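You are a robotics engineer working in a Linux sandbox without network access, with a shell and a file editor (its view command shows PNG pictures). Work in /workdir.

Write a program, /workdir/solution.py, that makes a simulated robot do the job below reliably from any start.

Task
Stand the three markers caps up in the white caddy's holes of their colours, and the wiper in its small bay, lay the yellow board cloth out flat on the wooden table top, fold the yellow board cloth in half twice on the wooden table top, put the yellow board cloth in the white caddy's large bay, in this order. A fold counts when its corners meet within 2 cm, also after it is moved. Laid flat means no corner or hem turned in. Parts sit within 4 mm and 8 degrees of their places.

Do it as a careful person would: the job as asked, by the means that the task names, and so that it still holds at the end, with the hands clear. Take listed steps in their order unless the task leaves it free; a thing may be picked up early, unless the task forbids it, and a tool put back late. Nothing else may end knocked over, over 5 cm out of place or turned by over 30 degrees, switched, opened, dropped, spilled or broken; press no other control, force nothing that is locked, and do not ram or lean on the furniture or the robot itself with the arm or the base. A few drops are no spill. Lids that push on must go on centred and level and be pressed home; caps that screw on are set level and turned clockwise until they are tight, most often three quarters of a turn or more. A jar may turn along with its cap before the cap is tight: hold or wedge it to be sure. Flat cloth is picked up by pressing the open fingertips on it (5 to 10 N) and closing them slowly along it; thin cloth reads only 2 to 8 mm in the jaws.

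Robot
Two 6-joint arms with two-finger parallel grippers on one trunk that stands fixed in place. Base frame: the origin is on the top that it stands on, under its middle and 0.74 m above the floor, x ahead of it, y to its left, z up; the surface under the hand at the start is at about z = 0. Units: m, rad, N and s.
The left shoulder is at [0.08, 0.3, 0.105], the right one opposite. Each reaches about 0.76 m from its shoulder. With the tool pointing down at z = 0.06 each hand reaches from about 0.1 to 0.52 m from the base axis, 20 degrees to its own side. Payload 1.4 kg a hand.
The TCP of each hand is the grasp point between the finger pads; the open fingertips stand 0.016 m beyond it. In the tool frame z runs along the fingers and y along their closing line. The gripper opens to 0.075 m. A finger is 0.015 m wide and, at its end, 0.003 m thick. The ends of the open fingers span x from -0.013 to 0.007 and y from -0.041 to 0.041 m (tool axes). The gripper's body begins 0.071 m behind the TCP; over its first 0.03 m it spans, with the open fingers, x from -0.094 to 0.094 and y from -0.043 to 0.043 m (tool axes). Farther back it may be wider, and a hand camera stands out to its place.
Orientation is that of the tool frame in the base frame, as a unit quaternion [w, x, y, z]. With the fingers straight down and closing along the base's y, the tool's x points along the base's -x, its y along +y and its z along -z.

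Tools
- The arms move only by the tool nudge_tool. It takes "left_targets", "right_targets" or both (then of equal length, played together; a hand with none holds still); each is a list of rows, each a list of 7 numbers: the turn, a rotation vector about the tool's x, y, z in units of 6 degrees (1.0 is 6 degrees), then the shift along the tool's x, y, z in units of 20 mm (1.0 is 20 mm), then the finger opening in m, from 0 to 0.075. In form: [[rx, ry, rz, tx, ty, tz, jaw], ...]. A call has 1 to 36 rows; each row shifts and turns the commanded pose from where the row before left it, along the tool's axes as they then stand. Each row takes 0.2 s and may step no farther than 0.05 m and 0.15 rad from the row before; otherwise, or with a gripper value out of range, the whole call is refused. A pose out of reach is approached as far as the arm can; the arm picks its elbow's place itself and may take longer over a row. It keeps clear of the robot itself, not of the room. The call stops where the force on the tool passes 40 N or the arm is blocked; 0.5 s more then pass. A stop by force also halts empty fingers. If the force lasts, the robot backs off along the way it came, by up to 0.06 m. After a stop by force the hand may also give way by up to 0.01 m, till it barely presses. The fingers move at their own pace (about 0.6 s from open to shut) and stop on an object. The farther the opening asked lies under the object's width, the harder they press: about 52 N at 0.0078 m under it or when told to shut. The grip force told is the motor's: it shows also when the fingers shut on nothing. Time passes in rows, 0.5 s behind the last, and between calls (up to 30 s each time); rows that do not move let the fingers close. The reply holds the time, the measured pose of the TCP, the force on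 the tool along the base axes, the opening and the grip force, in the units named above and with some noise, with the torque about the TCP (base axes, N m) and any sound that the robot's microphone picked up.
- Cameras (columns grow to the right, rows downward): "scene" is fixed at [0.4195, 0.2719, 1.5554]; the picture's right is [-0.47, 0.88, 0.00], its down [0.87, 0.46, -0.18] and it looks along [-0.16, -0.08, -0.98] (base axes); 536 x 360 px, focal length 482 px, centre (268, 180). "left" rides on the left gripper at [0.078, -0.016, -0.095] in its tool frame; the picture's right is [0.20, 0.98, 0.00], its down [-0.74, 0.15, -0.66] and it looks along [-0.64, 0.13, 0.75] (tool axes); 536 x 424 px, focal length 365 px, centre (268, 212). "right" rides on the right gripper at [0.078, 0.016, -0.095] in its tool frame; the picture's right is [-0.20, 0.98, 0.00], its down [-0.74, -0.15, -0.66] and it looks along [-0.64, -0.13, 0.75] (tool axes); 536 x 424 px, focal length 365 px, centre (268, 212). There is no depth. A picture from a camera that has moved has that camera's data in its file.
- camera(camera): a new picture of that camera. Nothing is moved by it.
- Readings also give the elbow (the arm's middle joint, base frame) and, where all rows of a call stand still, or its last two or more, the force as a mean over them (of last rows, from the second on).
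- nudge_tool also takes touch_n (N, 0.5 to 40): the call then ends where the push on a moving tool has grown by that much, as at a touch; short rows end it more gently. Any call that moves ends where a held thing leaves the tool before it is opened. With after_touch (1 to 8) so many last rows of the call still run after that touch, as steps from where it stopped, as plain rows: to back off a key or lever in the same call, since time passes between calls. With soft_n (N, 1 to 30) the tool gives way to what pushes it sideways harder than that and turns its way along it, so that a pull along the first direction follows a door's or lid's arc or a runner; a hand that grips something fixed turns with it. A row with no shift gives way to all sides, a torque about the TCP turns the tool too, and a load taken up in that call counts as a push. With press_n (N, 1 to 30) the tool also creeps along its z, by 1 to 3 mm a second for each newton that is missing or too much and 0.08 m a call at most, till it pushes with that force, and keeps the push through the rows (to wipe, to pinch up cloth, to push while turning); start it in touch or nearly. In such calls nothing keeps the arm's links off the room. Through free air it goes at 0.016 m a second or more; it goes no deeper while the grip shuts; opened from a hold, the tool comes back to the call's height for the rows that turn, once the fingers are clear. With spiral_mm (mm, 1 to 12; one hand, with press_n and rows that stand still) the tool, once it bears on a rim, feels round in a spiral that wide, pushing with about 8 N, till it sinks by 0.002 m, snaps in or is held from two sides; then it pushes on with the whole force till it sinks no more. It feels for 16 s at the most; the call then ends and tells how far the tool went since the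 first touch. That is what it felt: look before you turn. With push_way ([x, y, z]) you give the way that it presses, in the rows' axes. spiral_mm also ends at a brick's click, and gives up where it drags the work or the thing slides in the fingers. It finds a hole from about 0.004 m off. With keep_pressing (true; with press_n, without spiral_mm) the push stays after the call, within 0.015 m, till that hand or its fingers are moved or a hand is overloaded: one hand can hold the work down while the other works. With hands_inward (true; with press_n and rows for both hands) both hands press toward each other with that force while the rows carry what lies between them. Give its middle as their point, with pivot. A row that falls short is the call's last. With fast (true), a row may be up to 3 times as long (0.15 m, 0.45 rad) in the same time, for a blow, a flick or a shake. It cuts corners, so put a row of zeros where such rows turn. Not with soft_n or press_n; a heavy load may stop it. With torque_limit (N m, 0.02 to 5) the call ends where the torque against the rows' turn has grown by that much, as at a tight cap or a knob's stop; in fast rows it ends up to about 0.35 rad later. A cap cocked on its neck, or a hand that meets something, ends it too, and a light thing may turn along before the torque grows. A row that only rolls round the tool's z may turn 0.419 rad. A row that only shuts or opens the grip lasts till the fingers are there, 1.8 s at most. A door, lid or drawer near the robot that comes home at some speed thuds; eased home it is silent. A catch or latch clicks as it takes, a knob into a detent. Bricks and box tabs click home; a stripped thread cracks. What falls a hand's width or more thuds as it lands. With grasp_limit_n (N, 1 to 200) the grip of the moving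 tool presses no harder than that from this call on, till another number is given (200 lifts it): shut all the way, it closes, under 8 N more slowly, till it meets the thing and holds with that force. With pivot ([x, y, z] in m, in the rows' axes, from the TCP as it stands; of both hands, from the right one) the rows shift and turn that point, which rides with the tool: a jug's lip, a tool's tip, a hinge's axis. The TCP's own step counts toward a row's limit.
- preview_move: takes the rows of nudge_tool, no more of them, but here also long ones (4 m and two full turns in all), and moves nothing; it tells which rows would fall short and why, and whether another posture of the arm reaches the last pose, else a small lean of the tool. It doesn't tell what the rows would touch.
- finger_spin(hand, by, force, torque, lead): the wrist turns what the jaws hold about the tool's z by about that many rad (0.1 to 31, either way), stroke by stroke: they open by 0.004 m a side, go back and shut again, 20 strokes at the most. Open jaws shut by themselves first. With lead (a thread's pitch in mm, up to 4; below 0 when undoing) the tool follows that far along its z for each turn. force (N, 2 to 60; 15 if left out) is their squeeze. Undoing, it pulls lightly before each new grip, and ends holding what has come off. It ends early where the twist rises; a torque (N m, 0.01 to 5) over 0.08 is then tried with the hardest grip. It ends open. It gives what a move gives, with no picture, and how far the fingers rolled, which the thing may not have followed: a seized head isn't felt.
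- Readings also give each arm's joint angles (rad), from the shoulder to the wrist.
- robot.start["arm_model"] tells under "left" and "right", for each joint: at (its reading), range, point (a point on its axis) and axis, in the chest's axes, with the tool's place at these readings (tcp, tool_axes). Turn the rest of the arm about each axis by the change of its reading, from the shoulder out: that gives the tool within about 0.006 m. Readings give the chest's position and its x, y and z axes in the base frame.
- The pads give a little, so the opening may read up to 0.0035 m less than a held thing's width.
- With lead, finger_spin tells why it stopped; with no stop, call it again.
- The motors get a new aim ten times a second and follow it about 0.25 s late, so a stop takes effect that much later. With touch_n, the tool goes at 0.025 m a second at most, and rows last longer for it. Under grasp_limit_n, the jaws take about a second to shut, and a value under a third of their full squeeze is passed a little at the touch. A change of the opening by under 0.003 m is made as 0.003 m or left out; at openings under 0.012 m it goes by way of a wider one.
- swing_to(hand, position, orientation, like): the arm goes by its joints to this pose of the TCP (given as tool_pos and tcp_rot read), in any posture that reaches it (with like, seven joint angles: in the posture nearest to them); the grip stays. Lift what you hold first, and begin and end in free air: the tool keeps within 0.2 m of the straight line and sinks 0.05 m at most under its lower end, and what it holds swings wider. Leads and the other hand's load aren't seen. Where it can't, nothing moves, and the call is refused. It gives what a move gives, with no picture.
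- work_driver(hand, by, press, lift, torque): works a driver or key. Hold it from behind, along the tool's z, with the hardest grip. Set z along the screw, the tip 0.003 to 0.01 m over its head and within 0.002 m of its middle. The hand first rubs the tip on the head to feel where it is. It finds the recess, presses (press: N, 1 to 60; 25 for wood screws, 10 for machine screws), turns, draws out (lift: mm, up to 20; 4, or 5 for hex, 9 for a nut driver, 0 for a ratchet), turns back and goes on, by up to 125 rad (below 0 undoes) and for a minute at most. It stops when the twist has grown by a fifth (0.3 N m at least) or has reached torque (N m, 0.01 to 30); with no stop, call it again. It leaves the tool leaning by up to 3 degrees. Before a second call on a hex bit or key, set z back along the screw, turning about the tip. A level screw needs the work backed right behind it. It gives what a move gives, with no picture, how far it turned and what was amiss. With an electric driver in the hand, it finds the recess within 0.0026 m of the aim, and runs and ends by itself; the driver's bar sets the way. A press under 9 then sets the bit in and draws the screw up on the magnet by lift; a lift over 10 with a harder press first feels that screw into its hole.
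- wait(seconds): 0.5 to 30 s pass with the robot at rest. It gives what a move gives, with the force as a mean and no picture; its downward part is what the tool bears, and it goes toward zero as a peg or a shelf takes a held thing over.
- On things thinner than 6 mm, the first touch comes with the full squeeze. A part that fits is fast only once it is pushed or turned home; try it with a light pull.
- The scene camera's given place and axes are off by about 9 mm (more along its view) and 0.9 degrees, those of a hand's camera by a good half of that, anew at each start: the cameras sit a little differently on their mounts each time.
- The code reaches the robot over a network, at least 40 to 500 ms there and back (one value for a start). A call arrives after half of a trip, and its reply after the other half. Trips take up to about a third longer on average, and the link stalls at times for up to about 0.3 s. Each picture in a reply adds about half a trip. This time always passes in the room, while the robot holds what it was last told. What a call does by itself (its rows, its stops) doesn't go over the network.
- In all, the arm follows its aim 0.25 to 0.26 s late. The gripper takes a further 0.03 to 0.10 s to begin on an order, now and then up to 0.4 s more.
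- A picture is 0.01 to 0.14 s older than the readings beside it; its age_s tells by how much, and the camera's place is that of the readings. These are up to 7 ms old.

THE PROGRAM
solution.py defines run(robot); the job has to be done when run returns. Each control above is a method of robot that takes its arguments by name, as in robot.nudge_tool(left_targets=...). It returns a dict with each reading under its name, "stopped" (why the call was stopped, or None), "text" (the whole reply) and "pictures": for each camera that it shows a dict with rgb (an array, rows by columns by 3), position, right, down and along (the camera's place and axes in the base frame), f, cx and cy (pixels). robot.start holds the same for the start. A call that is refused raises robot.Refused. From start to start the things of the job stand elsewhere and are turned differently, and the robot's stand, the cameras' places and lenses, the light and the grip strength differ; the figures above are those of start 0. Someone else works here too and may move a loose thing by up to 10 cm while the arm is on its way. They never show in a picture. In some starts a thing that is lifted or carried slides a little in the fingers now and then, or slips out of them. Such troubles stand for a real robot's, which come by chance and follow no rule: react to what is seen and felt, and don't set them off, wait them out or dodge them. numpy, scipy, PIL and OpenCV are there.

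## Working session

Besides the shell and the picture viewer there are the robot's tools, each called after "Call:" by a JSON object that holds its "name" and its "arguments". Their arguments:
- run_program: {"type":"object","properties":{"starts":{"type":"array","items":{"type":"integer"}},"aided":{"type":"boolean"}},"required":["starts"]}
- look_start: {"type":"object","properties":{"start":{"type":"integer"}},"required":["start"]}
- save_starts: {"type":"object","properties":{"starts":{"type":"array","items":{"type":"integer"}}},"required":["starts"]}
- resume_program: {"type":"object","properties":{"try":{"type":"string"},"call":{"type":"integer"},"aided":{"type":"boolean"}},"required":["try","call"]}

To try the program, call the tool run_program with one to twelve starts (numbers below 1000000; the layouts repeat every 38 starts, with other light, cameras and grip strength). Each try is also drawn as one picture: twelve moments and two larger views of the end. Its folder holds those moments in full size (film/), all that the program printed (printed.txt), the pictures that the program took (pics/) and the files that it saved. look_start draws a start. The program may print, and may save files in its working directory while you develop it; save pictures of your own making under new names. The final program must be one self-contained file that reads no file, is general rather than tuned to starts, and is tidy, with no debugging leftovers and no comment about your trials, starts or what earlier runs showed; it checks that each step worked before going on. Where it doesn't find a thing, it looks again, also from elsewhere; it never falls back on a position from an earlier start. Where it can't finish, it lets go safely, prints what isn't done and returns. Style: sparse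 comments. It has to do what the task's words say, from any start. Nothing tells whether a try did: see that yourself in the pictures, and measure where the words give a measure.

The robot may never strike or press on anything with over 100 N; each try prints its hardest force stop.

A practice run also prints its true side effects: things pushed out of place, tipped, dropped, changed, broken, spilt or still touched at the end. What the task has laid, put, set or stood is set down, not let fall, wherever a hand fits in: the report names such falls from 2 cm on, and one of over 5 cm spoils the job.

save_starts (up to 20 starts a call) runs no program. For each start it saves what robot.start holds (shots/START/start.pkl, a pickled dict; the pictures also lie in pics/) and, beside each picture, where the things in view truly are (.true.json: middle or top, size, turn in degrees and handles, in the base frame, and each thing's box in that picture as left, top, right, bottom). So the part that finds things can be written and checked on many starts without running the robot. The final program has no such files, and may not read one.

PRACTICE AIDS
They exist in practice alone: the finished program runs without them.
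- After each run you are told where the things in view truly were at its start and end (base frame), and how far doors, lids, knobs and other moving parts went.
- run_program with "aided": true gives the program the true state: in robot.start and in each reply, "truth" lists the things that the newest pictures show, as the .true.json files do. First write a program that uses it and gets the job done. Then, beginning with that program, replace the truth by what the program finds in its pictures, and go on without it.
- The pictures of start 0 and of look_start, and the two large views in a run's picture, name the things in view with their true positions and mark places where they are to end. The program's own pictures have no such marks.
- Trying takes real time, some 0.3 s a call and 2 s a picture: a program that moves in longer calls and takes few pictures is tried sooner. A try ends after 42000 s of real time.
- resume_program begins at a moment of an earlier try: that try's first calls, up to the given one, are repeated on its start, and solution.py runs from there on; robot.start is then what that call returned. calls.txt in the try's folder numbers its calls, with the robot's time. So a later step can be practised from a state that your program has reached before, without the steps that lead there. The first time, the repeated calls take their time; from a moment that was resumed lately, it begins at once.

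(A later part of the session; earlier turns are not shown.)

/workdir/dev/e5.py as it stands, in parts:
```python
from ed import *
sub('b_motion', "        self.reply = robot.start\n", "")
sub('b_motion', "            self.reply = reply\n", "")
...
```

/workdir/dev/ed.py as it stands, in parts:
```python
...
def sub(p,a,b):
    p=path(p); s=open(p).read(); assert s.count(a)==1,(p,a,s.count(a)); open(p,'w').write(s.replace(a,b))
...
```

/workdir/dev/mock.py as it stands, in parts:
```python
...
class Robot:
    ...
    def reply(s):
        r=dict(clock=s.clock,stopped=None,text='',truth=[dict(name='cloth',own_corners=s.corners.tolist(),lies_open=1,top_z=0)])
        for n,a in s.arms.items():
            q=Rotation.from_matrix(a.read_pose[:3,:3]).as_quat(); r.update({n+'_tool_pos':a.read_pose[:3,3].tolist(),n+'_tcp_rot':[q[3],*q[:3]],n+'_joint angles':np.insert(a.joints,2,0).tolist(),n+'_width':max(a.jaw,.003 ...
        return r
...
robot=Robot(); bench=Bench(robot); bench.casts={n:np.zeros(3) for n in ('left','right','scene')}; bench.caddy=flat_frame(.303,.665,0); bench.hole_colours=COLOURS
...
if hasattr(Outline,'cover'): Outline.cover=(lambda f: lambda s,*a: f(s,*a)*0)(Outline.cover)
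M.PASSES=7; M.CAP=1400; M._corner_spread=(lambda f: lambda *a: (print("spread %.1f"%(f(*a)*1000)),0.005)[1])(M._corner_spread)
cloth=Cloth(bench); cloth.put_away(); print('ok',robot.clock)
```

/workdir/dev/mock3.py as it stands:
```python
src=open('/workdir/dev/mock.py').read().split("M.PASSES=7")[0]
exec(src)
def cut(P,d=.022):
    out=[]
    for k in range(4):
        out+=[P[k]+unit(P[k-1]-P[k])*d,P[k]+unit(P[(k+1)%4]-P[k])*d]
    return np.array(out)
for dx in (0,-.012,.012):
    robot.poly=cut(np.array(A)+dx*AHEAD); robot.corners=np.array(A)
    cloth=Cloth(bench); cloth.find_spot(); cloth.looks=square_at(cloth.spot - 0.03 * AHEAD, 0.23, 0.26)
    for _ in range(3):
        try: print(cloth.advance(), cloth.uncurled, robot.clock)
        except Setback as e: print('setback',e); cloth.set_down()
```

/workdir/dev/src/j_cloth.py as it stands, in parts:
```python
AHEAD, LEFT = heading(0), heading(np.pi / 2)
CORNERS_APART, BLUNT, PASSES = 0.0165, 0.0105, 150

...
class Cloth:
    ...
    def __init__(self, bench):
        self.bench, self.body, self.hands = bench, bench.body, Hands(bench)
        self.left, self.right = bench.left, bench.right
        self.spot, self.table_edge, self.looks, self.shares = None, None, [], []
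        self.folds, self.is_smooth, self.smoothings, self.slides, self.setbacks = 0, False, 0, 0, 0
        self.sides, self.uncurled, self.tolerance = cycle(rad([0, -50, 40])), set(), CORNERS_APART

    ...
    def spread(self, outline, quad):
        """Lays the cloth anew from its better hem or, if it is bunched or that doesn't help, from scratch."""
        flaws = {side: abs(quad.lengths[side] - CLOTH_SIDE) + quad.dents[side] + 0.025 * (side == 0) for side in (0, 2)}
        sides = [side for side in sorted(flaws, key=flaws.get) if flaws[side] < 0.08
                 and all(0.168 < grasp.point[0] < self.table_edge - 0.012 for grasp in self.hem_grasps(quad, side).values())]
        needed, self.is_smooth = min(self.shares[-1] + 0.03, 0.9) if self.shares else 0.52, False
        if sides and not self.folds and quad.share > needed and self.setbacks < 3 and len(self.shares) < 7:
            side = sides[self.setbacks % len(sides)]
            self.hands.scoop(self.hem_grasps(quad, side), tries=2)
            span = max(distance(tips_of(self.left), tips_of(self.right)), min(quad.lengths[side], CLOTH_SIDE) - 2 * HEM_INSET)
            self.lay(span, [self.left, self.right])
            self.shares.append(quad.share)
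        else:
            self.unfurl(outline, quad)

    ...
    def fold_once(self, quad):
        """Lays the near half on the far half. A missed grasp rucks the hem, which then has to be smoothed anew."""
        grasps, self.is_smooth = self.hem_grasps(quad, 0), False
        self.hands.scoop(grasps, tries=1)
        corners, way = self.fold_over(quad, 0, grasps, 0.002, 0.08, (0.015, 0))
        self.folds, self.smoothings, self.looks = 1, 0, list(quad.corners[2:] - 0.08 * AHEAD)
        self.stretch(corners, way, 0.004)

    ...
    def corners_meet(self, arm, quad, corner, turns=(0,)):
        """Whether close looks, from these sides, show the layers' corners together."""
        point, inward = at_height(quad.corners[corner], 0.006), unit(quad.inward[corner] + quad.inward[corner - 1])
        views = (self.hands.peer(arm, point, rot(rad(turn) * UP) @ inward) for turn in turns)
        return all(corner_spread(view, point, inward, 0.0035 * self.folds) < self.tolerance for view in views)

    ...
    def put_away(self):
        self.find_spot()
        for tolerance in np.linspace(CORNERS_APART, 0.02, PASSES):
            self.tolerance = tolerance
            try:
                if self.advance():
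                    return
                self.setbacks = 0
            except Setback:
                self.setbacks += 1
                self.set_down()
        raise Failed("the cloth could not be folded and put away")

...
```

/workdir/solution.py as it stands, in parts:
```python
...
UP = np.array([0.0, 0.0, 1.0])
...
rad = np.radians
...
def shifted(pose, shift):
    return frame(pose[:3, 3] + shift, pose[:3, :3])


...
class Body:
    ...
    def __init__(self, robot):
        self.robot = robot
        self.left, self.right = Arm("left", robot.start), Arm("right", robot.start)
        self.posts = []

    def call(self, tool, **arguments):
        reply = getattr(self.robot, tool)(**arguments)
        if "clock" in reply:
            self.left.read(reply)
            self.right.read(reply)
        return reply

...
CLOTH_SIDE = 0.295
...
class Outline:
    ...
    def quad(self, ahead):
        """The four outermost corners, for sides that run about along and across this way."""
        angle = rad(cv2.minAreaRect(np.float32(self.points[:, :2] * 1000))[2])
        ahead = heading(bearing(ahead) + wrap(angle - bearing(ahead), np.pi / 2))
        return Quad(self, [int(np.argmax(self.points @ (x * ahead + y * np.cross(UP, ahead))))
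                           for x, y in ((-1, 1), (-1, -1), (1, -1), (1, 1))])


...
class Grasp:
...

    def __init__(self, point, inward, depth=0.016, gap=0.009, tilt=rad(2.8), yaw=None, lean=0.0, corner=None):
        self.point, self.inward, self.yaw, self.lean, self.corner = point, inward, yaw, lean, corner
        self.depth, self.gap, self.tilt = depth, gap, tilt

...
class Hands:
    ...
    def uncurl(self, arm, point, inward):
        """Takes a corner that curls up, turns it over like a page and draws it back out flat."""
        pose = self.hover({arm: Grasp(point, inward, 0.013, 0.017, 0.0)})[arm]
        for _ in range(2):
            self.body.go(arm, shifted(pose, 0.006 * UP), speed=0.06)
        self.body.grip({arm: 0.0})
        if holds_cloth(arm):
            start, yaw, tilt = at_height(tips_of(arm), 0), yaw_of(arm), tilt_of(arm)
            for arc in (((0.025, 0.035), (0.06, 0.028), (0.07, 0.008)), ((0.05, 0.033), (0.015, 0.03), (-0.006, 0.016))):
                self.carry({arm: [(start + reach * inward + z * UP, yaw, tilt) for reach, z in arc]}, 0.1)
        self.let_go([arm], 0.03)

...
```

```bash
cd /workdir; for r in runs/088_start*; do echo $r $(tail -1 $r/calls.txt) $(stat -c %y $r/calls.txt | cut -c12-19) $(ls -tr $r/pics | head -1 | xargs -I{} stat -c %y $r/pics/{} | cut -c12-19) $(ls -t $r/pics | head -1 | xargs -I{} stat -c %y $r/pics/{} | cut -c12-19); done; for r in runs/096_start*; do echo $r $(grep '^== put_away' $r/log.txt) $(grep '^==' $r/log.txt | tail -1) $(grep -c '^  quad' $r/log.txt) $(tail -1 $r/calls.txt); done; grep -n -B8 'UNCURL' runs/096_start172/log.txt | cut -c1-200; sed -n 1,60p dev/src/a_base.py
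```

```text
runs/088_start142 3384 5841.1 s nudge_tool 00:00:00 00:00:00 00:00:00
runs/088_start143 978 1553.6 s nudge_tool 00:00:00 00:00:00 00:00:00
runs/088_start144 6075 9208.8 s nudge_tool 00:00:00 00:00:00 00:00:00
runs/088_start145 2571 4039.0 s nudge_tool 00:00:00 00:00:00 00:00:00
runs/088_start146 1655 2914.8 s nudge_tool 00:00:00 00:00:00 00:00:00
runs/088_start147 461 753.1 s nudge_tool 00:00:00 00:00:00 00:00:00
runs/088_start148 1267 2206.8 s nudge_tool 00:00:00 00:00:00 00:00:00
runs/088_start149 6527 9863.3 s nudge_tool 00:00:00 00:00:00 00:00:00
runs/088_start150 435 789.4 s nudge_tool 00:00:00 00:00:00 00:00:00
runs/088_start151 1926 2919.5 s nudge_tool 00:00:00 00:00:00 00:00:00
runs/088_start152 6793 11257.1 s nudge_tool 00:00:00 00:00:00 00:00:00
runs/088_start153 1298 2169.2 s nudge_tool 00:00:00 00:00:00 00:00:00
runs/096_start166 == put_away call 129 05:39:35 == set_down call 599 06:31:38 12 606 1266.3 s nudge_tool
runs/096_start167 == put_away call 113 05:39:18 == stow call 631 06:24:25 16 664 1320.6 s nudge_tool
runs/096_start168 == put_away call 153 05:39:30 == set_down call 653 06:32:29 15 659 1019.2 s nudge_tool
runs/096_start169 == put_away call 137 05:39:15 == set_down call 717 06:30:21 13 723 1262.0 s nudge_tool
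runs/096_start170 == put_away call 114 05:38:55 == stow call 702 06:18:37 18 733 1135.6 s nudge_tool
runs/096_start171 == put_away call 126 05:38:54 == set_down call 787 06:29:54 22 793 1255.8 s nudge_tool
runs/096_start172 == put_away call 110 05:38:42 == set_down call 792 06:30:30 20 798 1288.0 s nudge_tool
runs/096_start173 == put_away call 132 05:39:11 == set_down call 864 06:31:22 22 870 1303.8 s nudge_tool
runs/096_start174 == put_away call 288 05:43:18 == set_down call 885 06:30:13 16 891 1420.5 s nudge_tool
runs/096_start175 == put_away call 129 05:39:17 == set_down call 731 06:31:39 15 738 1270.9 s nudge_tool
runs/096_start176 == put_away call 118 05:38:55 == set_down call 773 06:35:58 17 779 1390.5 s nudge_tool
runs/096_start177 == put_away call 118 05:38:56 == set_down call 722 06:30:18 15 728 1176.5 s nudge_tool
376-  TRUTH hover [[[452, 312, 1], [490, 19, 1], [195, -11, 1], [169, 256, 1]], 0.99, 0.016]
377-217 t359.2 l6 [148.4 271.8  73.6] w30.0 g0 f-0 roll-0.0   left hand out of reach, approached as far as the arm can: row 1 (row 1: the arm would meet the robot's body; short by 0.005 m and 0.0 rad)
378-218 t360.0 l6 [148.4 271.8  73.6] w30.0 g0 f0 roll-0.0   left hand out of reach, approached as far as the arm can: row 1 (row 1: the arm would meet the robot's body; short by 0.006 m and 0.0 rad)
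379-219 t360.9 l1 [148.9 272.2  72.8] w0.0 g38 f0 roll-0.0   
380-  UNC l [149, 268, 0] 3 False 0.0
381-220 t361.9 l1 [149.1 272.2  72.8] w30.0 g0 f0 roll-0.0   
382-221 t363.1 l3 [149.8 272.8 120.6] w30.0 g0 f-1 roll-0.2   
383-222 camera left
384:UNCURL {'arm': 'l', 'point': [149, 268, 0], 'edge': [160, 261, 0], 'way': -34, 'zp': 3, 'held': False, 'w': 0.0, 'tips': [147, 270, 57], 'before': [169, 256, 1], 'after': [169, 256, 1], 'pics': (2
"""Tidies markers, a wiper and a board cloth into a caddy with a two-armed robot."""
from contextlib import suppress
from copy import copy
from functools import partial
from itertools import cycle, product

import cv2
import numpy as np
from scipy import ndimage
from scipy.optimize import least_squares
from scipy.spatial.transform import Rotation

UP = np.array([0.0, 0.0, 1.0])
DOWN = np.diag([-1.0, 1.0, -1.0])
JOINTS = [0, 1, 3, 4, 5, 6]
ELBOW = np.eye(6)[2]
JAW_OPEN = 0.075
TIP = 0.016
rad = np.radians


class Failed(Exception):
    """A step could not be done."""


class Setback(Failed):
    """Something went amiss that another try may mend."""


def rot(vector):
    return cv2.Rodrigues(np.array(vector, float))[0]


def rotvec(matrix):
    return Rotation.from_matrix(matrix).as_rotvec()


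def nearest_rotation(matrix):
    u, _, v = np.linalg.svd(matrix)
    return u @ v


def unit(vector):
    return np.asarray(vector, float) / (np.linalg.norm(vector) + 1e-12)


def distance(a, b):
    return float(np.linalg.norm(np.subtract(a, b)))


def wrap(angle, period=2 * np.pi):
    return (angle + period / 2) % period - period / 2


def bearing(vector):
    return float(np.arctan2(vector[1], vector[0]))


def heading(angle):
    return np.array([np.cos(angle), np.sin(angle), 0.0])
```

```bash
cd /workdir; cp -r dev/src dev/src_096; cd dev; cat > e10.py <<'EOF'
from ed import sub
sub('i_hands', 'shifted(pose, 0.006 * UP), speed=0.06)', 'shifted(pose, 0.004 * UP), speed=0.06)')
sub('i_hands', 'depth=0.016, gap=0.009, tilt=rad(2.8)', 'depth=0.017, gap=0.008, tilt=rad(2.8)')
sub('j_cloth', '0.002, 0.08, (0.015, 0))', '0.002, 0.08, (0.016, 0))')
sub('j_cloth', 'CORNERS_APART, BLUNT, PASSES = 0.0165, 0.0105, 150', 'CORNERS_APART, BLUNT, PATIENCE = 0.0165, 0.0105, 5200')
sub('j_cloth', 'self.sides, self.uncurled, self.tolerance = cycle(rad([0, -50, 40])), set(), CORNERS_APART', 'self.sides, self.uncurled = cycle(rad([0, -50, 40])), set()')
sub('j_cloth', '''        """Whether close looks, from these sides, show the layers' corners together."""
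''', '''        """Whether close looks, from these sides, show the layers' corners together. The margin narrows as time goes by."""
        limit = min(CORNERS_APART + 3e-7 * self.body.clock, 0.02)
''')
sub('j_cloth', '0.0035 * self.folds) < self.tolerance for view', '0.0035 * self.folds) < limit for view')
sub('j_cloth', '''        for tolerance in np.linspace(CORNERS_APART, 0.02, PASSES):
            self.tolerance = tolerance
''', '''        while self.body.clock < PATIENCE + 150 * self.folds:
''')
sub('j_cloth', '''        flaws = {side: abs(quad.lengths[side] - CLOTH_SIDE) + quad.dents[side] + 0.025 * (side == 0) for side in (0, 2)}
        sides = [side for side in sorted(flaws, key=flaws.get) if flaws[side] < 0.08
''', '''        flaws = np.abs(quad.lengths - CLOTH_SIDE) + quad.dents
        sides = [side for side in ((2, 0) if flaws[2] < flaws[0] + 0.025 else (0, 2)) if flaws[side] < 0.08
''')
sub('j_cloth', 'min(self.shares[-1] + 0.03, 0.9) if self.shares else 0.52, False', 'min(self.shares[-2] + 0.03, 0.88) if len(self.shares) > 1 else 0.52, False')
sub('b_motion', '''        self.posts = []
''', '''        self.posts, self.clock = [], robot.start["clock"]
''')
sub('b_motion', '''        if "clock" in reply:
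''', '''        if "clock" in reply:
            self.clock = reply["clock"]
''')
EOF
python3 e10.py; cd ..; sed -i 's/M.PASSES=7; /M.PASSES=7; M.PATIENCE=420; /' dev/mock.py; dev/build.sh dbg.py dbgc.py hooks.py exp_s13.py; python3 dev/mock3.py | tail -4; python3 dev/mock.py 2>&1 | grep -v '^ ' | tail -12; grep '^==' /tmp/mock/log.txt | awk '{printf $2" "}'; dev/build.sh; echo; python3 -m pyflakes solution.py 2>&1 | head; grep -n 'PASSES\|tolerance\|#' solution.py; awk 'length>140' solution.py | wc -l; grep -n 'open(\|pickle\|print(' solution.py; diff dev/src_096/j_cloth.py dev/src/j_cloth.py | grep '^>'
```

```text
False set() 289.59999999999627
False {0, 1, 2, 3} 361.499999999996
False {0, 1, 2, 3} 389.0999999999989
False set() 421.8000000000023
fold_once done at 47
spread 10.1
spread 9.8
fold_again done at 114
spread 10.6
stow done at 163
spread 10.6
spread 10.5
DONE 110 0 0
Traceback (most recent call last):
solution.Failed: the cloth could not be folded and put away
put_away fold_once fold_again stow spread unfurl set_down spread unfurl set_down spread unfurl set_down spread unfurl set_down 
python3.13: No module named pyflakes
313:    def settle(self, arm, goal, tolerance=0.001, tries=4):
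321:            if self.miss(arm, goal) < tolerance and abs(arm.position[2] - goal[2, 3]) < 0.003:
639:# The caddy's frame: origin under its middle, x from the holes toward the large bay.
651:# A marker's frame: origin at its foot, x toward its cap.
656:# The wiper's frame: origin under its middle, x along it.
939:# Joint readings from which each hand's camera sees the caddy; the first joint counts from the caddy's bearing.
1732:        # Pressing leaves the aim far under the table top; a call of its own brings it back.
0
2180:        elif self.is_open(quad) and self.curled(quad):
2182:        elif not self.is_smooth and self.is_open(quad) and self.is_handy(quad):
2196:    def is_open(self, quad):
2222:        print(f"Stopped: {error}. Not done: {'; '.join(steps)}.")
> CORNERS_APART, BLUNT, PATIENCE = 0.0165, 0.0105, 5200
>         self.sides, self.uncurled = cycle(rad([0, -50, 40])), set()
>         flaws = np.abs(quad.lengths - CLOTH_SIDE) + quad.dents
>         sides = [side for side in ((2, 0) if flaws[2] < flaws[0] + 0.025 else (0, 2)) if flaws[side] < 0.08
>         needed, self.is_smooth = min(self.shares[-2] + 0.03, 0.88) if len(self.shares) > 1 else 0.52, False
>         corners, way = self.fold_over(quad, 0, grasps, 0.002, 0.08, (0.016, 0))
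>         """Whether close looks, from these sides, show the layers' corners together. The margin narrows as time goes by."""
>         limit = min(CORNERS_APART + 3e-7 * self.body.clock, 0.02)
>         return all(corner_spread(view, point, inward, 0.0035 * self.folds) < limit for view in views)
>         while self.body.clock < PATIENCE + 150 * self.folds:
```

```bash
cd /workdir; cp solution.py dev/solution_097.py; cp -r dev/src dev/src_097; md5sum solution.py dev/lib.py; tail -3 solution.py
```

```text
2386d4f2baebaf237db01d37533387b8  solution.py
2386d4f2baebaf237db01d37533387b8  dev/lib.py
            (parts.put_back if len(steps) > 1 else cloth.set_down)()
    with suppress(Failed, robot.Refused):
        bench.body.park(bench.left, bench.right)
```

Call:
{"name": "run_program", "arguments": {"starts": [178,179,180,181,182,183,184,185,186,187,188,189]}}

```text
start 178: the program ran to its end; ended at 1063 s after 666 calls; force stops 0; side effects: none; picture: runs/097_start178/film.png
truly, at the start (base frame, m): red board marker middle [0.408, 0.269, 0.01], turned 113.0 degrees; green board marker middle [0.352, 0.357, 0.01], turned 85.0 degrees; blue board marker middle [0.408, 0.423, 0.01], turned 103.0 degrees; orange board wiper middle [0.373, 0.502, 0.015], turned -176.0 degrees; yellow board cloth middle [0.189, 0.436, 0.018], its own corners [[0.189, 0.353, 0.001], [0.083, 0.466, 0.002], [0.147, 0.486, 0.019], [0.291, 0.414, 0.001]], 29% lying open; wooden table top top [0.151, 0.035, 0.0], turned 90.0 degrees; white caddy's large bay top [0.36, 0.665, 0.005], turned 90.0 degrees; blue t-shirt middle [0.267, -0.162, 0.025], its own corners (two of the hem, then the upper outer ends) [[0.353, -0.161, 0.002], [0.269, -0.129, 0.014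], [0.29, -0.261, 0.001], [0.283, -0.088, 0.001]], the middle of its top edge [0.201, -0.249, 0.003], 19% lying open; folded blue t-shirt middle [0.315, -0.532, 0.031], turned 91.0 degrees; folded blue t-shirt middle [0.307, -0.537, 0.01], turned 89.0 degrees; white caddy middle [0.303, 0.665, 0.025], turned 90.0 degrees
truly, at the end (base frame, m): red board marker middle [0.171, 0.605, 0.072], turned -2.0 degrees; green board marker middle [0.173, 0.666, 0.072], turned -2.0 degrees; blue board marker middle [0.171, 0.726, 0.072], turned -1.0 degrees; orange board wiper middle [0.231, 0.665, 0.02], turned -90.0 degrees; yellow board cloth middle [0.362, 0.675, 0.009], its own corners [[0.436, 0.612, 0.011], [0.431, 0.606, 0.006], [0.431, 0.607, 0.008], [0.431, 0.604, 0.009]], 27% lying open; wooden table top top [0.151, 0.035, 0.0], turned 90.0 degrees; white caddy's large bay top [0.36, 0.665, 0.005], turned 90.0 degrees; blue t-shirt middle [0.267, -0.162, 0.025], its own corners (two of the hem, then the upper outer ends) [[0.353, -0.161, 0.002], [0.269, -0.129, 0.014], [0.29, -0.261, 0.001], [0.283, -0.088, 0.001]], the middle of its top edge [0.201, -0.249, 0.003], 19% lying open; white caddy middle [0.304, 0.665, 0.025], turned 90.0 degrees; folded blue t-shirt middle [0.315, -0.532, 0.031], turned 91.0 degrees; folded blue t-shirt middle [0.307, -0.537, 0.01], turned 89.0 degrees

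start 179: the program ran to its end; ended at 888 s after 516 calls; force stops 0; side effects: none; picture: runs/097_start179/film.png
truly, at the start (base frame, m): red board marker middle [0.386, 0.375, 0.01], turned 91.0 degrees; green board marker middle [0.344, 0.248, 0.01], turned 113.0 degrees; blue board marker middle [0.384, 0.425, 0.01], turned 98.0 degrees; orange board wiper middle [0.344, 0.503, 0.015], turned -155.0 degrees; yellow board cloth middle [0.189, 0.436, 0.018], its own corners [[0.189, 0.353, 0.001], [0.083, 0.466, 0.002], [0.147, 0.486, 0.019], [0.291, 0.414, 0.001]], 29% lying open; wooden table top top [0.151, 0.035, 0.0], turned 90.0 degrees; white caddy's large bay top [0.36, 0.665, 0.005], turned 90.0 degrees; blue t-shirt middle [0.267, -0.162, 0.025], its own corners (two of the hem, then the upper outer ends) [[0.353, -0.161, 0.002], [0.269, -0.129, 0.014], [0.29, -0.261, 0.001], [0.283, -0.088, 0.001]], the middle of its top edge [0.201, -0.249, 0.003], 19% lying open; folded blue t-shirt middle [0.315, -0.532, 0.031], turned 91.0 degrees; folded blue t-shirt middle [0.307, -0.537, 0.01], turned 89.0 degrees; white caddy middle [0.303, 0.665, 0.025], turned 90.0 degrees
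truly, at the end (base frame, m): red board marker middle [0.173, 0.607, 0.072], turned 3.0 degrees; green board marker middle [0.174, 0.666, 0.072], turned 3.0 degrees; blue board marker middle [0.173, 0.727, 0.072], turned 3.0 degrees; orange board wiper middle [0.232, 0.667, 0.02], turned -90.0 degrees; yellow board cloth middle [0.358, 0.664, 0.009], its own corners [[0.431, 0.59, 0.01], [0.421, 0.59, 0.013], [0.423, 0.596, 0.006], [0.43, 0.597, 0.008]], 26% lying open; wooden table top top [0.151, 0.035, 0.0], turned 90.0 degrees; white caddy's large bay top [0.361, 0.666, 0.005], turned 90.0 degrees; blue t-shirt middle [0.267, -0.162, 0.025], its own corners (two of the hem, then the upper outer ends) [[0.353, -0.161, 0.002], [0.269, -0.129, 0.014], [0.29, -0.261, 0.001], [0.283, -0.088, 0.001]], the middle of its top edge [0.201, -0.249, 0.003], 19% lying open; white caddy middle [0.304, 0.666, 0.025], turned 90.0 degrees; folded blue t-shirt middle [0.315, -0.532, 0.031], turned 91.0 degrees; folded blue t-shirt middle [0.307, -0.537, 0.01], turned 89.0 degrees

start 180: the program ran to its end; ended at 793 s after 499 calls; force stops 0; side effects: none; picture: runs/097_start180/film.png
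truly, at the start (base frame, m): red board marker middle [0.39, 0.39, 0.01], turned 97.0 degrees; green board marker middle [0.293, 0.292, 0.01], turned 89.0 degrees; blue board marker middle [0.382, 0.44, 0.01], turned 89.0 degrees; orange board wiper middle [0.42, 0.512, 0.015], turned 166.0 degrees; yellow board cloth middle [0.189, 0.436, 0.018], its own corners [[0.189, 0.353, 0.001], [0.083, 0.466, 0.002], [0.147, 0.486, 0.019], [0.291, 0.414, 0.001]], 29% lying open; wooden table top top [0.151, 0.035, 0.0], turned 90.0 degrees; white caddy's large bay top [0.36, 0.665, 0.005], turned 90.0 degrees; white caddy middle [0.303, 0.665, 0.025], turned 90.0 degrees; blue t-shirt middle [0.267, -0.162, 0.025], its own corners (two of the hem, then the upper outer ends) [[0.353, -0.161, 0.002], [0.269, -0.129, 0.014], [0.29, -0.261, 0.001], [0.283, -0.088, 0.001]], the middle of its top edge [0.201, -0.249, 0.003], 19% lying open; folded blue t-shirt middle [0.315, -0.532, 0.031], turned 91.0 degrees; folded blue t-shirt middle [0.307, -0.537, 0.01], turned 89.0 degrees
truly, at the end (base frame, m): green board marker middle [0.172, 0.665, 0.072], turned 4.0 degrees; blue board marker middle [0.171, 0.726, 0.072], turned 2.0 degrees; orange board wiper middle [0.23, 0.666, 0.02], turned -89.0 degrees; yellow board cloth middle [0.355, 0.666, 0.009], its own corners [[0.422, 0.598, 0.009], [0.424, 0.596, 0.012], [0.419, 0.593, 0.021], [0.424, 0.6, 0.008]], 26% lying open; wooden table top top [0.151, 0.035, 0.0], turned 90.0 degrees; white caddy's large bay top [0.36, 0.665, 0.005], turned 90.0 degrees; blue t-shirt middle [0.267, -0.162, 0.025], its own corners (two of the hem, then the upper outer ends) [[0.353, -0.161, 0.002], [0.269, -0.129, 0.014], [0.29, -0.261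, 0.001], [0.283, -0.088, 0.001]], the middle of its top edge [0.201, -0.249, 0.003], 19% lying open; white caddy middle [0.304, 0.665, 0.025], turned 90.0 degrees; folded blue t-shirt middle [0.315, -0.532, 0.031], turned 91.0 degrees; folded blue t-shirt middle [0.307, -0.537, 0.01], turned 89.0 degrees

start 181: the program ran to its end; ended at 628 s after 390 calls; force stops 0; side effects: none; picture: runs/097_start181/film.png
truly, at the start (base frame, m): red board marker middle [0.402, 0.377, 0.01], turned 89.0 degrees; green board marker middle [0.288, 0.24, 0.01], turned 92.0 degrees; blue board marker middle [0.38, 0.432, 0.01], turned 93.0 degrees; orange board wiper middle [0.422, 0.496, 0.015], turned 164.0 degrees; yellow board cloth middle [0.189, 0.436, 0.018], its own corners [[0.189, 0.353, 0.001], [0.083, 0.466, 0.002], [0.147, 0.486, 0.019], [0.291, 0.414, 0.001]], 29% lying open; wooden table top top [0.151, 0.035, 0.0], turned 90.0 degrees; white caddy's large bay top [0.36, 0.665, 0.005], turned 90.0 degrees; blue t-shirt middle [0.267, -0.162, 0.025], its own corners (two of the hem, then the upper outer ends) [[0.353, -0.161, 0.002], [0.269, -0.129, 0.014], [0.29, -0.261, 0.001], [0.283, -0.088, 0.001]], the middle of its top edge [0.201, -0.249, 0.003], 19% lying open; folded blue t-shirt middle [0.315, -0.532, 0.031], turned 91.0 degrees; folded blue t-shirt middle [0.307, -0.537, 0.01], turned 89.0 degrees; white caddy middle [0.303, 0.665, 0.025], turned 90.0 degrees
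truly, at the end (base frame, m): red board marker middle [0.173, 0.606, 0.072], turned -125.0 degrees; green board marker middle [0.173, 0.666, 0.072], turned 3.0 degrees; blue board marker middle [0.173, 0.726, 0.072], turned 3.0 degrees; orange board wiper middle [0.231, 0.666, 0.02], turned -90.0 degrees; yellow board cloth middle [0.353, 0.667, 0.009], its own corners [[0.424, 0.597, 0.015], [0.42, 0.596, 0.006], [0.417, 0.593, 0.01], [0.423, 0.596, 0.013]], 26% lying open; wooden table top top [0.151, 0.035, 0.0], turned 90.0 degrees; white caddy's large bay top [0.36, 0.665, 0.005], turned 90.0 degrees; blue t-shirt middle [0.267, -0.162, 0.025], its own corners (two of the hem, then the upper outer ends) [[0.353, -0.161, 0.002], [0.269, -0.129, 0.014], [0.29, -0.261, 0.001], [0.283, -0.088, 0.001]], the middle of its top edge [0.201, -0.249, 0.003], 19% lying open; white caddy middle [0.304, 0.665, 0.025], turned 90.0 degrees; folded blue t-shirt middle [0.315, -0.532, 0.031], turned 91.0 degrees; folded blue t-shirt middle [0.307, -0.537, 0.01], turned 89.0 degrees

start 182: the program ran to its end; ended at 1177 s after 698 calls; force stops 0; side effects: none; picture: runs/097_start182/film.png
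truly, at the start (base frame, m): red board marker middle [0.405, 0.385, 0.01], turned 86.0 degrees; green board marker middle [0.374, 0.261, 0.01], turned 97.0 degrees; blue board marker middle [0.396, 0.436, 0.01], turned 91.0 degrees; orange board wiper middle [0.418, 0.504, 0.015], turned -172.0 degrees; yellow board cloth middle [0.189, 0.436, 0.018], its own corners [[0.189, 0.353, 0.001], [0.083, 0.466, 0.002], [0.147, 0.486, 0.019], [0.291, 0.414, 0.001]], 29% lying open; wooden table top top [0.151, 0.035, 0.0], turned 90.0 degrees; white caddy's large bay top [0.36, 0.665, 0.005], turned 90.0 degrees; blue t-shirt middle [0.267, -0.162, 0.025], its own corners (two of the hem, then the upper outer ends) [[0.353, -0.161, 0.002], [0.269, -0.129, 0.014], [0.29, -0.261, 0.001], [0.283, -0.088, 0.001]], the middle of its top edge [0.201, -0.249, 0.003], 19% lying open; folded blue t-shirt middle [0.315, -0.532, 0.031], turned 91.0 degrees; folded blue t-shirt middle [0.307, -0.537, 0.01], turned 89.0 degrees; white caddy middle [0.303, 0.665, 0.025], turned 90.0 degrees
truly, at the end (base frame, m): red board marker middle [0.173, 0.603, 0.072], turned -1.0 degrees; green board marker middle [0.171, 0.664, 0.072], turned -1.0 degrees; blue board marker middle [0.172, 0.724, 0.072], turned -1.0 degrees; orange board wiper middle [0.231, 0.666, 0.02], turned -90.0 degrees; yellow board cloth middle [0.353, 0.662, 0.009], its own corners [[0.423, 0.59, 0.009], [0.425, 0.596, 0.016], [0.431, 0.598, 0.006], [0.426, 0.6, 0.009]], 27% lying open; wooden table top top [0.151, 0.035, 0.0], turned 90.0 degrees; white caddy's large bay top [0.36, 0.665, 0.005], turned 90.0 degrees; blue t-shirt middle [0.267, -0.162, 0.025], its own corners (two of the hem, then the upper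 outer ends) [[0.353, -0.161, 0.002], [0.269, -0.129, 0.014], [0.29, -0.261, 0.001], [0.283, -0.088, 0.001]], the middle of its top edge [0.201, -0.249, 0.003], 19% lying open; white caddy middle [0.304, 0.665, 0.025], turned 90.0 degrees; folded blue t-shirt middle [0.315, -0.532, 0.031], turned 91.0 degrees; folded blue t-shirt middle [0.307, -0.537, 0.01], turned 89.0 degrees

start 183: the program ran to its end; ended at 2673 s after 1402 calls; force stops 0; side effects: none; picture: runs/097_start183/film.png
truly, at the start (base frame, m): red board marker middle [0.383, 0.383, 0.01], turned 93.0 degrees; blue board marker middle [0.383, 0.433, 0.01], turned 93.0 degrees; orange board wiper middle [0.39, 0.499, 0.015], turned 164.0 degrees; yellow board cloth middle [0.189, 0.436, 0.018], its own corners [[0.189, 0.353, 0.001], [0.083, 0.466, 0.002], [0.147, 0.486, 0.019], [0.291, 0.414, 0.001]], 29% lying open; wooden table top top [0.151, 0.035, 0.0], turned 90.0 degrees; white caddy's large bay top [0.36, 0.665, 0.005], turned 90.0 degrees; blue t-shirt middle [0.267, -0.162, 0.025], its own corners (two of the hem, then the upper outer ends) [[0.353, -0.161, 0.002], [0.269, -0.129, 0.014], [0.29, -0.261, 0.001], [0.283, -0.088, 0.001]], the middle of its top edge [0.201, -0.249, 0.003], 19% lying open; folded blue t-shirt middle [0.315, -0.532, 0.031], turned 91.0 degrees; folded blue t-shirt middle [0.307, -0.537, 0.01], turned 89.0 degrees; white caddy middle [0.303, 0.665, 0.025], turned 90.0 degrees
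truly, at the end (base frame, m): red board marker middle [0.173, 0.606, 0.072], turned 3.0 degrees; green board marker middle [0.172, 0.667, 0.072], turned 2.0 degrees; blue board marker middle [0.173, 0.727, 0.072], turned 3.0 degrees; orange board wiper middle [0.229, 0.666, 0.02], turned -90.0 degrees; yellow board cloth middle [0.356, 0.67, 0.009], its own corners [[0.432, 0.604, 0.006], [0.429, 0.603, 0.009], [0.423, 0.596, 0.009], [0.423, 0.6, 0.013]], 27% lying open; wooden table top top [0.151, 0.035, 0.0], turned 90.0 degrees; white caddy's large bay top [0.36, 0.665, 0.005], turned 90.0 degrees; blue t-shirt middle [0.268, -0.162, 0.025], its own corners (two of the hem, then the upper outer ends) [[0.353, -0.161, 0.002], [0.269, -0.129, 0.014], [0.29, -0.261, 0.001], [0.283, -0.088, 0.001]], the middle of its top edge [0.201, -0.249, 0.003], 19% lying open; white caddy middle [0.304, 0.665, 0.025], turned 90.0 degrees; folded blue t-shirt middle [0.315, -0.532, 0.031], turned 91.0 degrees; folded blue t-shirt middle [0.307, -0.537, 0.01], turned 89.0 degrees

start 184: the program ran to its end; ended at 1886 s after 1108 calls; force stops 0; side effects: none; picture: runs/097_start184/film.png
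truly, at the start (base frame, m): red board marker middle [0.402, 0.378, 0.01], turned 94.0 degrees; green board marker middle [0.385, 0.295, 0.01], turned 122.0 degrees; blue board marker middle [0.387, 0.448, 0.01], turned 93.0 degrees; orange board wiper middle [0.333, 0.518, 0.015], turned -168.0 degrees; yellow board cloth middle [0.189, 0.436, 0.018], its own corners [[0.189, 0.353, 0.001], [0.083, 0.466, 0.002], [0.147, 0.486, 0.019], [0.291, 0.414, 0.001]], 29% lying open; wooden table top top [0.151, 0.035, 0.0], turned 90.0 degrees; white caddy's large bay top [0.36, 0.665, 0.005], turned 90.0 degrees; white caddy middle [0.303, 0.665, 0.025], turned 90.0 degrees; blue t-shirt middle [0.267, -0.162, 0.025], its own corners (two of the hem, then the upper outer ends) [[0.353, -0.161, 0.002], [0.269, -0.129, 0.014], [0.29, -0.261, 0.001], [0.283, -0.088, 0.001]], the middle of its top edge [0.201, -0.249, 0.003], 19% lying open; folded blue t-shirt middle [0.315, -0.532, 0.031], turned 91.0 degrees; folded blue t-shirt middle [0.307, -0.537, 0.01], turned 89.0 degrees
truly, at the end (base frame, m): red board marker middle [0.173, 0.606, 0.072], turned 3.0 degrees; green board marker middle [0.172, 0.664, 0.072], turned 3.0 degrees; blue board marker middle [0.172, 0.723, 0.072], turned 2.0 degrees; orange board wiper middle [0.231, 0.665, 0.02], turned -90.0 degrees; yellow board cloth middle [0.354, 0.666, 0.009], its own corners [[0.427, 0.602, 0.008], [0.428, 0.6, 0.006], [0.426, 0.6, 0.018], [0.416, 0.594, 0.015]], 26% lying open; wooden table top top [0.151, 0.035, 0.0], turned 90.0 degrees; white caddy's large bay top [0.36, 0.665, 0.005], turned 90.0 degrees; blue t-shirt middle [0.267, -0.162, 0.025], its own corners (two of the hem, then the upper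 outer ends) [[0.353, -0.161, 0.002], [0.269, -0.129, 0.014], [0.29, -0.261, 0.001], [0.283, -0.088, 0.001]], the middle of its top edge [0.201, -0.249, 0.003], 19% lying open; white caddy middle [0.304, 0.665, 0.025], turned 90.0 degrees; folded blue t-shirt middle [0.315, -0.532, 0.031], turned 91.0 degrees; folded blue t-shirt middle [0.307, -0.537, 0.01], turned 89.0 degrees

start 185: the program ran to its end; ended at 995 s after 664 calls; force stops 0; side effects: none; picture: runs/097_start185/film.png
truly, at the start (base frame, m): red board marker middle [0.413, 0.382, 0.01], turned 93.0 degrees; green board marker middle [0.276, 0.275, 0.01], turned 113.0 degrees; blue board marker middle [0.383, 0.433, 0.01], turned 93.0 degrees; orange board wiper middle [0.406, 0.498, 0.015], turned 161.0 degrees; yellow board cloth middle [0.189, 0.436, 0.018], its own corners [[0.189, 0.353, 0.001], [0.083, 0.466, 0.002], [0.147, 0.486, 0.019], [0.291, 0.414, 0.001]], 29% lying open; wooden table top top [0.151, 0.035, 0.0], turned 90.0 degrees; white caddy's large bay top [0.36, 0.665, 0.005], turned 90.0 degrees; blue t-shirt middle [0.267, -0.162, 0.025], its own corners (two of the hem, then the upper outer ends) [[0.353, -0.161, 0.002], [0.269, -0.129, 0.014], [0.29, -0.261, 0.001], [0.283, -0.088, 0.001]], the middle of its top edge [0.201, -0.249, 0.003], 19% lying open; folded blue t-shirt middle [0.315, -0.532, 0.031], turned 91.0 degrees; folded blue t-shirt middle [0.307, -0.537, 0.01], turned 89.0 degrees; white caddy middle [0.303, 0.665, 0.025], turned 90.0 degrees
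truly, at the end (base frame, m): red board marker middle [0.175, 0.604, 0.072], turned 0.0 degrees; green board marker middle [0.175, 0.664, 0.072], turned 0.0 degrees; blue board marker middle [0.175, 0.724, 0.072], turned -1.0 degrees; orange board wiper middle [0.233, 0.664, 0.02], turned -90.0 degrees; yellow board cloth middle [0.362, 0.668, 0.009], its own corners [[0.431, 0.593, 0.011], [0.428, 0.598, 0.009], [0.428, 0.597, 0.007], [0.428, 0.597, 0.021]], 26% lying open; wooden table top top [0.151, 0.035, 0.0], turned 90.0 degrees; white caddy's large bay top [0.362, 0.665, 0.005], turned 90.0 degrees; blue t-shirt middle [0.267, -0.161, 0.025], its own corners (two of the hem, then the upper outer ends) [[0.353, -0.161, 0.002], [0.269, -0.129, 0.014], [0.29, -0.261, 0.001], [0.283, -0.088, 0.001]], the middle of its top edge [0.201, -0.249, 0.003], 19% lying open; white caddy middle [0.306, 0.665, 0.025], turned 90.0 degrees; folded blue t-shirt middle [0.315, -0.532, 0.031], turned 91.0 degrees; folded blue t-shirt middle [0.307, -0.537, 0.01], turned 89.0 degrees

start 186: the program ran to its end; ended at 1528 s after 942 calls; force stops 0; side effects: none; picture: runs/097_start186/film.png
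truly, at the start (base frame, m): red board marker middle [0.36, 0.276, 0.01], turned 79.0 degrees; green board marker middle [0.377, 0.372, 0.01], turned 78.0 degrees; blue board marker middle [0.41, 0.437, 0.01], turned 94.0 degrees; orange board wiper middle [0.394, 0.516, 0.015], turned -171.0 degrees; yellow board cloth middle [0.189, 0.436, 0.018], its own corners [[0.189, 0.353, 0.001], [0.083, 0.466, 0.002], [0.147, 0.486, 0.019], [0.291, 0.414, 0.001]], 29% lying open; wooden table top top [0.151, 0.035, 0.0], turned 90.0 degrees; white caddy's large bay top [0.36, 0.665, 0.005], turned 90.0 degrees; blue t-shirt middle [0.267, -0.162, 0.025], its own corners (two of the hem, then the upper outer ends) [[0.353, -0.161, 0.002], [0.269, -0.129, 0.014], [0.29, -0.261, 0.001], [0.283, -0.088, 0.001]], the middle of its top edge [0.201, -0.249, 0.003], 19% lying open; folded blue t-shirt middle [0.315, -0.532, 0.031], turned 91.0 degrees; folded blue t-shirt middle [0.307, -0.537, 0.01], turned 89.0 degrees; white caddy middle [0.303, 0.665, 0.025], turned 90.0 degrees
truly, at the end (base frame, m): red board marker middle [0.173, 0.603, 0.072], turned 4.0 degrees; green board marker middle [0.172, 0.663, 0.072], turned 3.0 degrees; blue board marker middle [0.172, 0.723, 0.072], turned 3.0 degrees; orange board wiper middle [0.229, 0.665, 0.02], turned -89.0 degrees; yellow board cloth middle [0.354, 0.666, 0.01], its own corners [[0.421, 0.599, 0.01], [0.422, 0.601, 0.009], [0.429, 0.599, 0.016], [0.424, 0.594, 0.011]], 26% lying open; wooden table top top [0.151, 0.035, 0.0], turned 90.0 degrees; white caddy's large bay top [0.36, 0.665, 0.005], turned 90.0 degrees; blue t-shirt middle [0.267, -0.162, 0.025], its own corners (two of the hem, then the upper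 outer ends) [[0.353, -0.161, 0.002], [0.269, -0.129, 0.014], [0.29, -0.261, 0.001], [0.283, -0.088, 0.001]], the middle of its top edge [0.201, -0.249, 0.003], 19% lying open; white caddy middle [0.304, 0.664, 0.025], turned 90.0 degrees; folded blue t-shirt middle [0.315, -0.532, 0.031], turned 91.0 degrees; folded blue t-shirt middle [0.307, -0.537, 0.01], turned 89.0 degrees

start 187: the program ran to its end; ended at 1329 s after 867 calls; force stops 0; side effects: none; picture: runs/097_start187/film.png
truly, at the start (base frame, m): red board marker middle [0.378, 0.392, 0.01], turned 90.0 degrees; green board marker middle [0.293, 0.279, 0.01], turned 85.0 degrees; blue board marker middle [0.28, 0.336, 0.01], turned 86.0 degrees; orange board wiper middle [0.335, 0.504, 0.015], turned 178.0 degrees; yellow board cloth middle [0.189, 0.436, 0.018], its own corners [[0.189, 0.353, 0.001], [0.083, 0.466, 0.002], [0.147, 0.486, 0.019], [0.291, 0.414, 0.001]], 29% lying open; wooden table top top [0.151, 0.035, 0.0], turned 90.0 degrees; white caddy's large bay top [0.36, 0.665, 0.005], turned 90.0 degrees; blue t-shirt middle [0.267, -0.162, 0.025], its own corners (two of the hem, then the upper outer ends) [[0.353, -0.161, 0.002], [0.269, -0.129, 0.014], [0.29, -0.261, 0.001], [0.283, -0.088, 0.001]], the middle of its top edge [0.201, -0.249, 0.003], 19% lying open; folded blue t-shirt middle [0.315, -0.532, 0.031], turned 91.0 degrees; folded blue t-shirt middle [0.307, -0.537, 0.01], turned 89.0 degrees; white caddy middle [0.303, 0.665, 0.025], turned 90.0 degrees
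truly, at the end (base frame, m): red board marker middle [0.174, 0.605, 0.072], turned -1.0 degrees; green board marker middle [0.173, 0.665, 0.072], turned -1.0 degrees; blue board marker middle [0.173, 0.726, 0.072], turned -1.0 degrees; orange board wiper middle [0.23, 0.664, 0.02], turned -90.0 degrees; yellow board cloth middle [0.349, 0.67, 0.01], its own corners [[0.397, 0.589, 0.014], [0.406, 0.589, 0.006], [0.405, 0.586, 0.007], [0.398, 0.587, 0.011]], 25% lying open; wooden table top top [0.151, 0.035, 0.0], turned 90.0 degrees; white caddy's large bay top [0.361, 0.665, 0.005], turned 90.0 degrees; blue t-shirt middle [0.267, -0.162, 0.025], its own corners (two of the hem, then the upper outer ends) [[0.353, -0.161, 0.002], [0.269, -0.129, 0.014], [0.29, -0.261, 0.001], [0.283, -0.088, 0.001]], the middle of its top edge [0.201, -0.249, 0.003], 19% lying open; white caddy middle [0.304, 0.665, 0.025], turned 90.0 degrees; folded blue t-shirt middle [0.315, -0.532, 0.031], turned 91.0 degrees; folded blue t-shirt middle [0.307, -0.537, 0.01], turned 89.0 degrees

start 188: the program ran to its end; ended at 829 s after 527 calls; force stops 0; side effects: none; picture: runs/097_start188/film.png
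truly, at the start (base frame, m): red board marker middle [0.378, 0.388, 0.01], turned 93.0 degrees; green board marker middle [0.357, 0.267, 0.01], turned 130.0 degrees; blue board marker middle [0.381, 0.442, 0.01], turned 101.0 degrees; orange board wiper middle [0.39, 0.51, 0.015], turned -171.0 degrees; yellow board cloth middle [0.189, 0.436, 0.018], its own corners [[0.189, 0.353, 0.001], [0.083, 0.466, 0.002], [0.147, 0.486, 0.019], [0.291, 0.414, 0.001]], 29% lying open; wooden table top top [0.151, 0.035, 0.0], turned 90.0 degrees; white caddy's large bay top [0.36, 0.665, 0.005], turned 90.0 degrees; white caddy middle [0.303, 0.665, 0.025], turned 90.0 degrees; blue t-shirt middle [0.267, -0.162, 0.025], its own corners (two of the hem, then the upper outer ends) [[0.353, -0.161, 0.002], [0.269, -0.129, 0.014], [0.29, -0.261, 0.001], [0.283, -0.088, 0.001]], the middle of its top edge [0.201, -0.249, 0.003], 19% lying open; folded blue t-shirt middle [0.315, -0.532, 0.031], turned 91.0 degrees; folded blue t-shirt middle [0.307, -0.537, 0.01], turned 89.0 degrees
truly, at the end (base frame, m): red board marker middle [0.173, 0.604, 0.072], turned 3.0 degrees; green board marker middle [0.173, 0.664, 0.072], turned 4.0 degrees; blue board marker middle [0.173, 0.724, 0.072], turned 4.0 degrees; orange board wiper middle [0.232, 0.665, 0.02], turned -90.0 degrees; yellow board cloth middle [0.354, 0.665, 0.009], its own corners [[0.411, 0.59, 0.009], [0.412, 0.584, 0.009], [0.412, 0.585, 0.018], [0.41, 0.587, 0.006]], 26% lying open; wooden table top top [0.151, 0.035, 0.0], turned 90.0 degrees; white caddy's large bay top [0.361, 0.665, 0.005], turned 90.0 degrees; blue t-shirt middle [0.267, -0.162, 0.025], its own corners (two of the hem, then the upper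 outer ends) [[0.353, -0.161, 0.002], [0.269, -0.129, 0.014], [0.29, -0.261, 0.001], [0.283, -0.088, 0.001]], the middle of its top edge [0.201, -0.249, 0.003], 19% lying open; white caddy middle [0.304, 0.665, 0.025], turned 90.0 degrees; folded blue t-shirt middle [0.315, -0.532, 0.031], turned 91.0 degrees; folded blue t-shirt middle [0.307, -0.537, 0.01], turned 89.0 degrees

start 189: the program ran to its end; ended at 2657 s after 1488 calls; force stops 0; side effects: none; picture: runs/097_start189/film.png
truly, at the start (base frame, m): red board marker middle [0.412, 0.387, 0.01], turned 87.0 degrees; green board marker middle [0.342, 0.31, 0.01], turned 66.0 degrees; blue board marker middle [0.383, 0.433, 0.01], turned 93.0 degrees; orange board wiper middle [0.352, 0.502, 0.015], turned -164.0 degrees; yellow board cloth middle [0.189, 0.436, 0.018], its own corners [[0.189, 0.353, 0.001], [0.083, 0.466, 0.002], [0.147, 0.486, 0.019], [0.291, 0.414, 0.001]], 29% lying open; wooden table top top [0.151, 0.035, 0.0], turned 90.0 degrees; white caddy's large bay top [0.36, 0.665, 0.005], turned 90.0 degrees; blue t-shirt middle [0.267, -0.162, 0.025], its own corners (two of the hem, then the upper outer ends) [[0.353, -0.161, 0.002], [0.269, -0.129, 0.014], [0.29, -0.261, 0.001], [0.283, -0.088, 0.001]], the middle of its top edge [0.201, -0.249, 0.003], 19% lying open; folded blue t-shirt middle [0.315, -0.532, 0.031], turned 91.0 degrees; folded blue t-shirt middle [0.307, -0.537, 0.01], turned 89.0 degrees; white caddy middle [0.303, 0.665, 0.025], turned 90.0 degrees
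truly, at the end (base frame, m): red board marker middle [0.173, 0.606, 0.072], turned 4.0 degrees; green board marker middle [0.173, 0.666, 0.072], turned 4.0 degrees; blue board marker middle [0.17, 0.726, 0.072], turned 3.0 degrees; orange board wiper middle [0.23, 0.666, 0.02], turned -89.0 degrees; yellow board cloth middle [0.356, 0.666, 0.009], its own corners [[0.432, 0.604, 0.02], [0.428, 0.597, 0.013], [0.426, 0.601, 0.01], [0.426, 0.599, 0.006]], 27% lying open; wooden table top top [0.151, 0.035, 0.0], turned 90.0 degrees; white caddy's large bay top [0.36, 0.665, 0.005], turned 90.0 degrees; blue t-shirt middle [0.267, -0.161, 0.025], its own corners (two of the hem, then the upper outer ends) [[0.353, -0.161, 0.002], [0.269, -0.129, 0.014], [0.29, -0.261, 0.001], [0.283, -0.088, 0.001]], the middle of its top edge [0.201, -0.249, 0.003], 19% lying open; white caddy middle [0.304, 0.665, 0.025], turned 90.0 degrees; folded blue t-shirt middle [0.315, -0.532, 0.031], turned 91.0 degrees; folded blue t-shirt middle [0.307, -0.537, 0.01], turned 89.0 degrees
```

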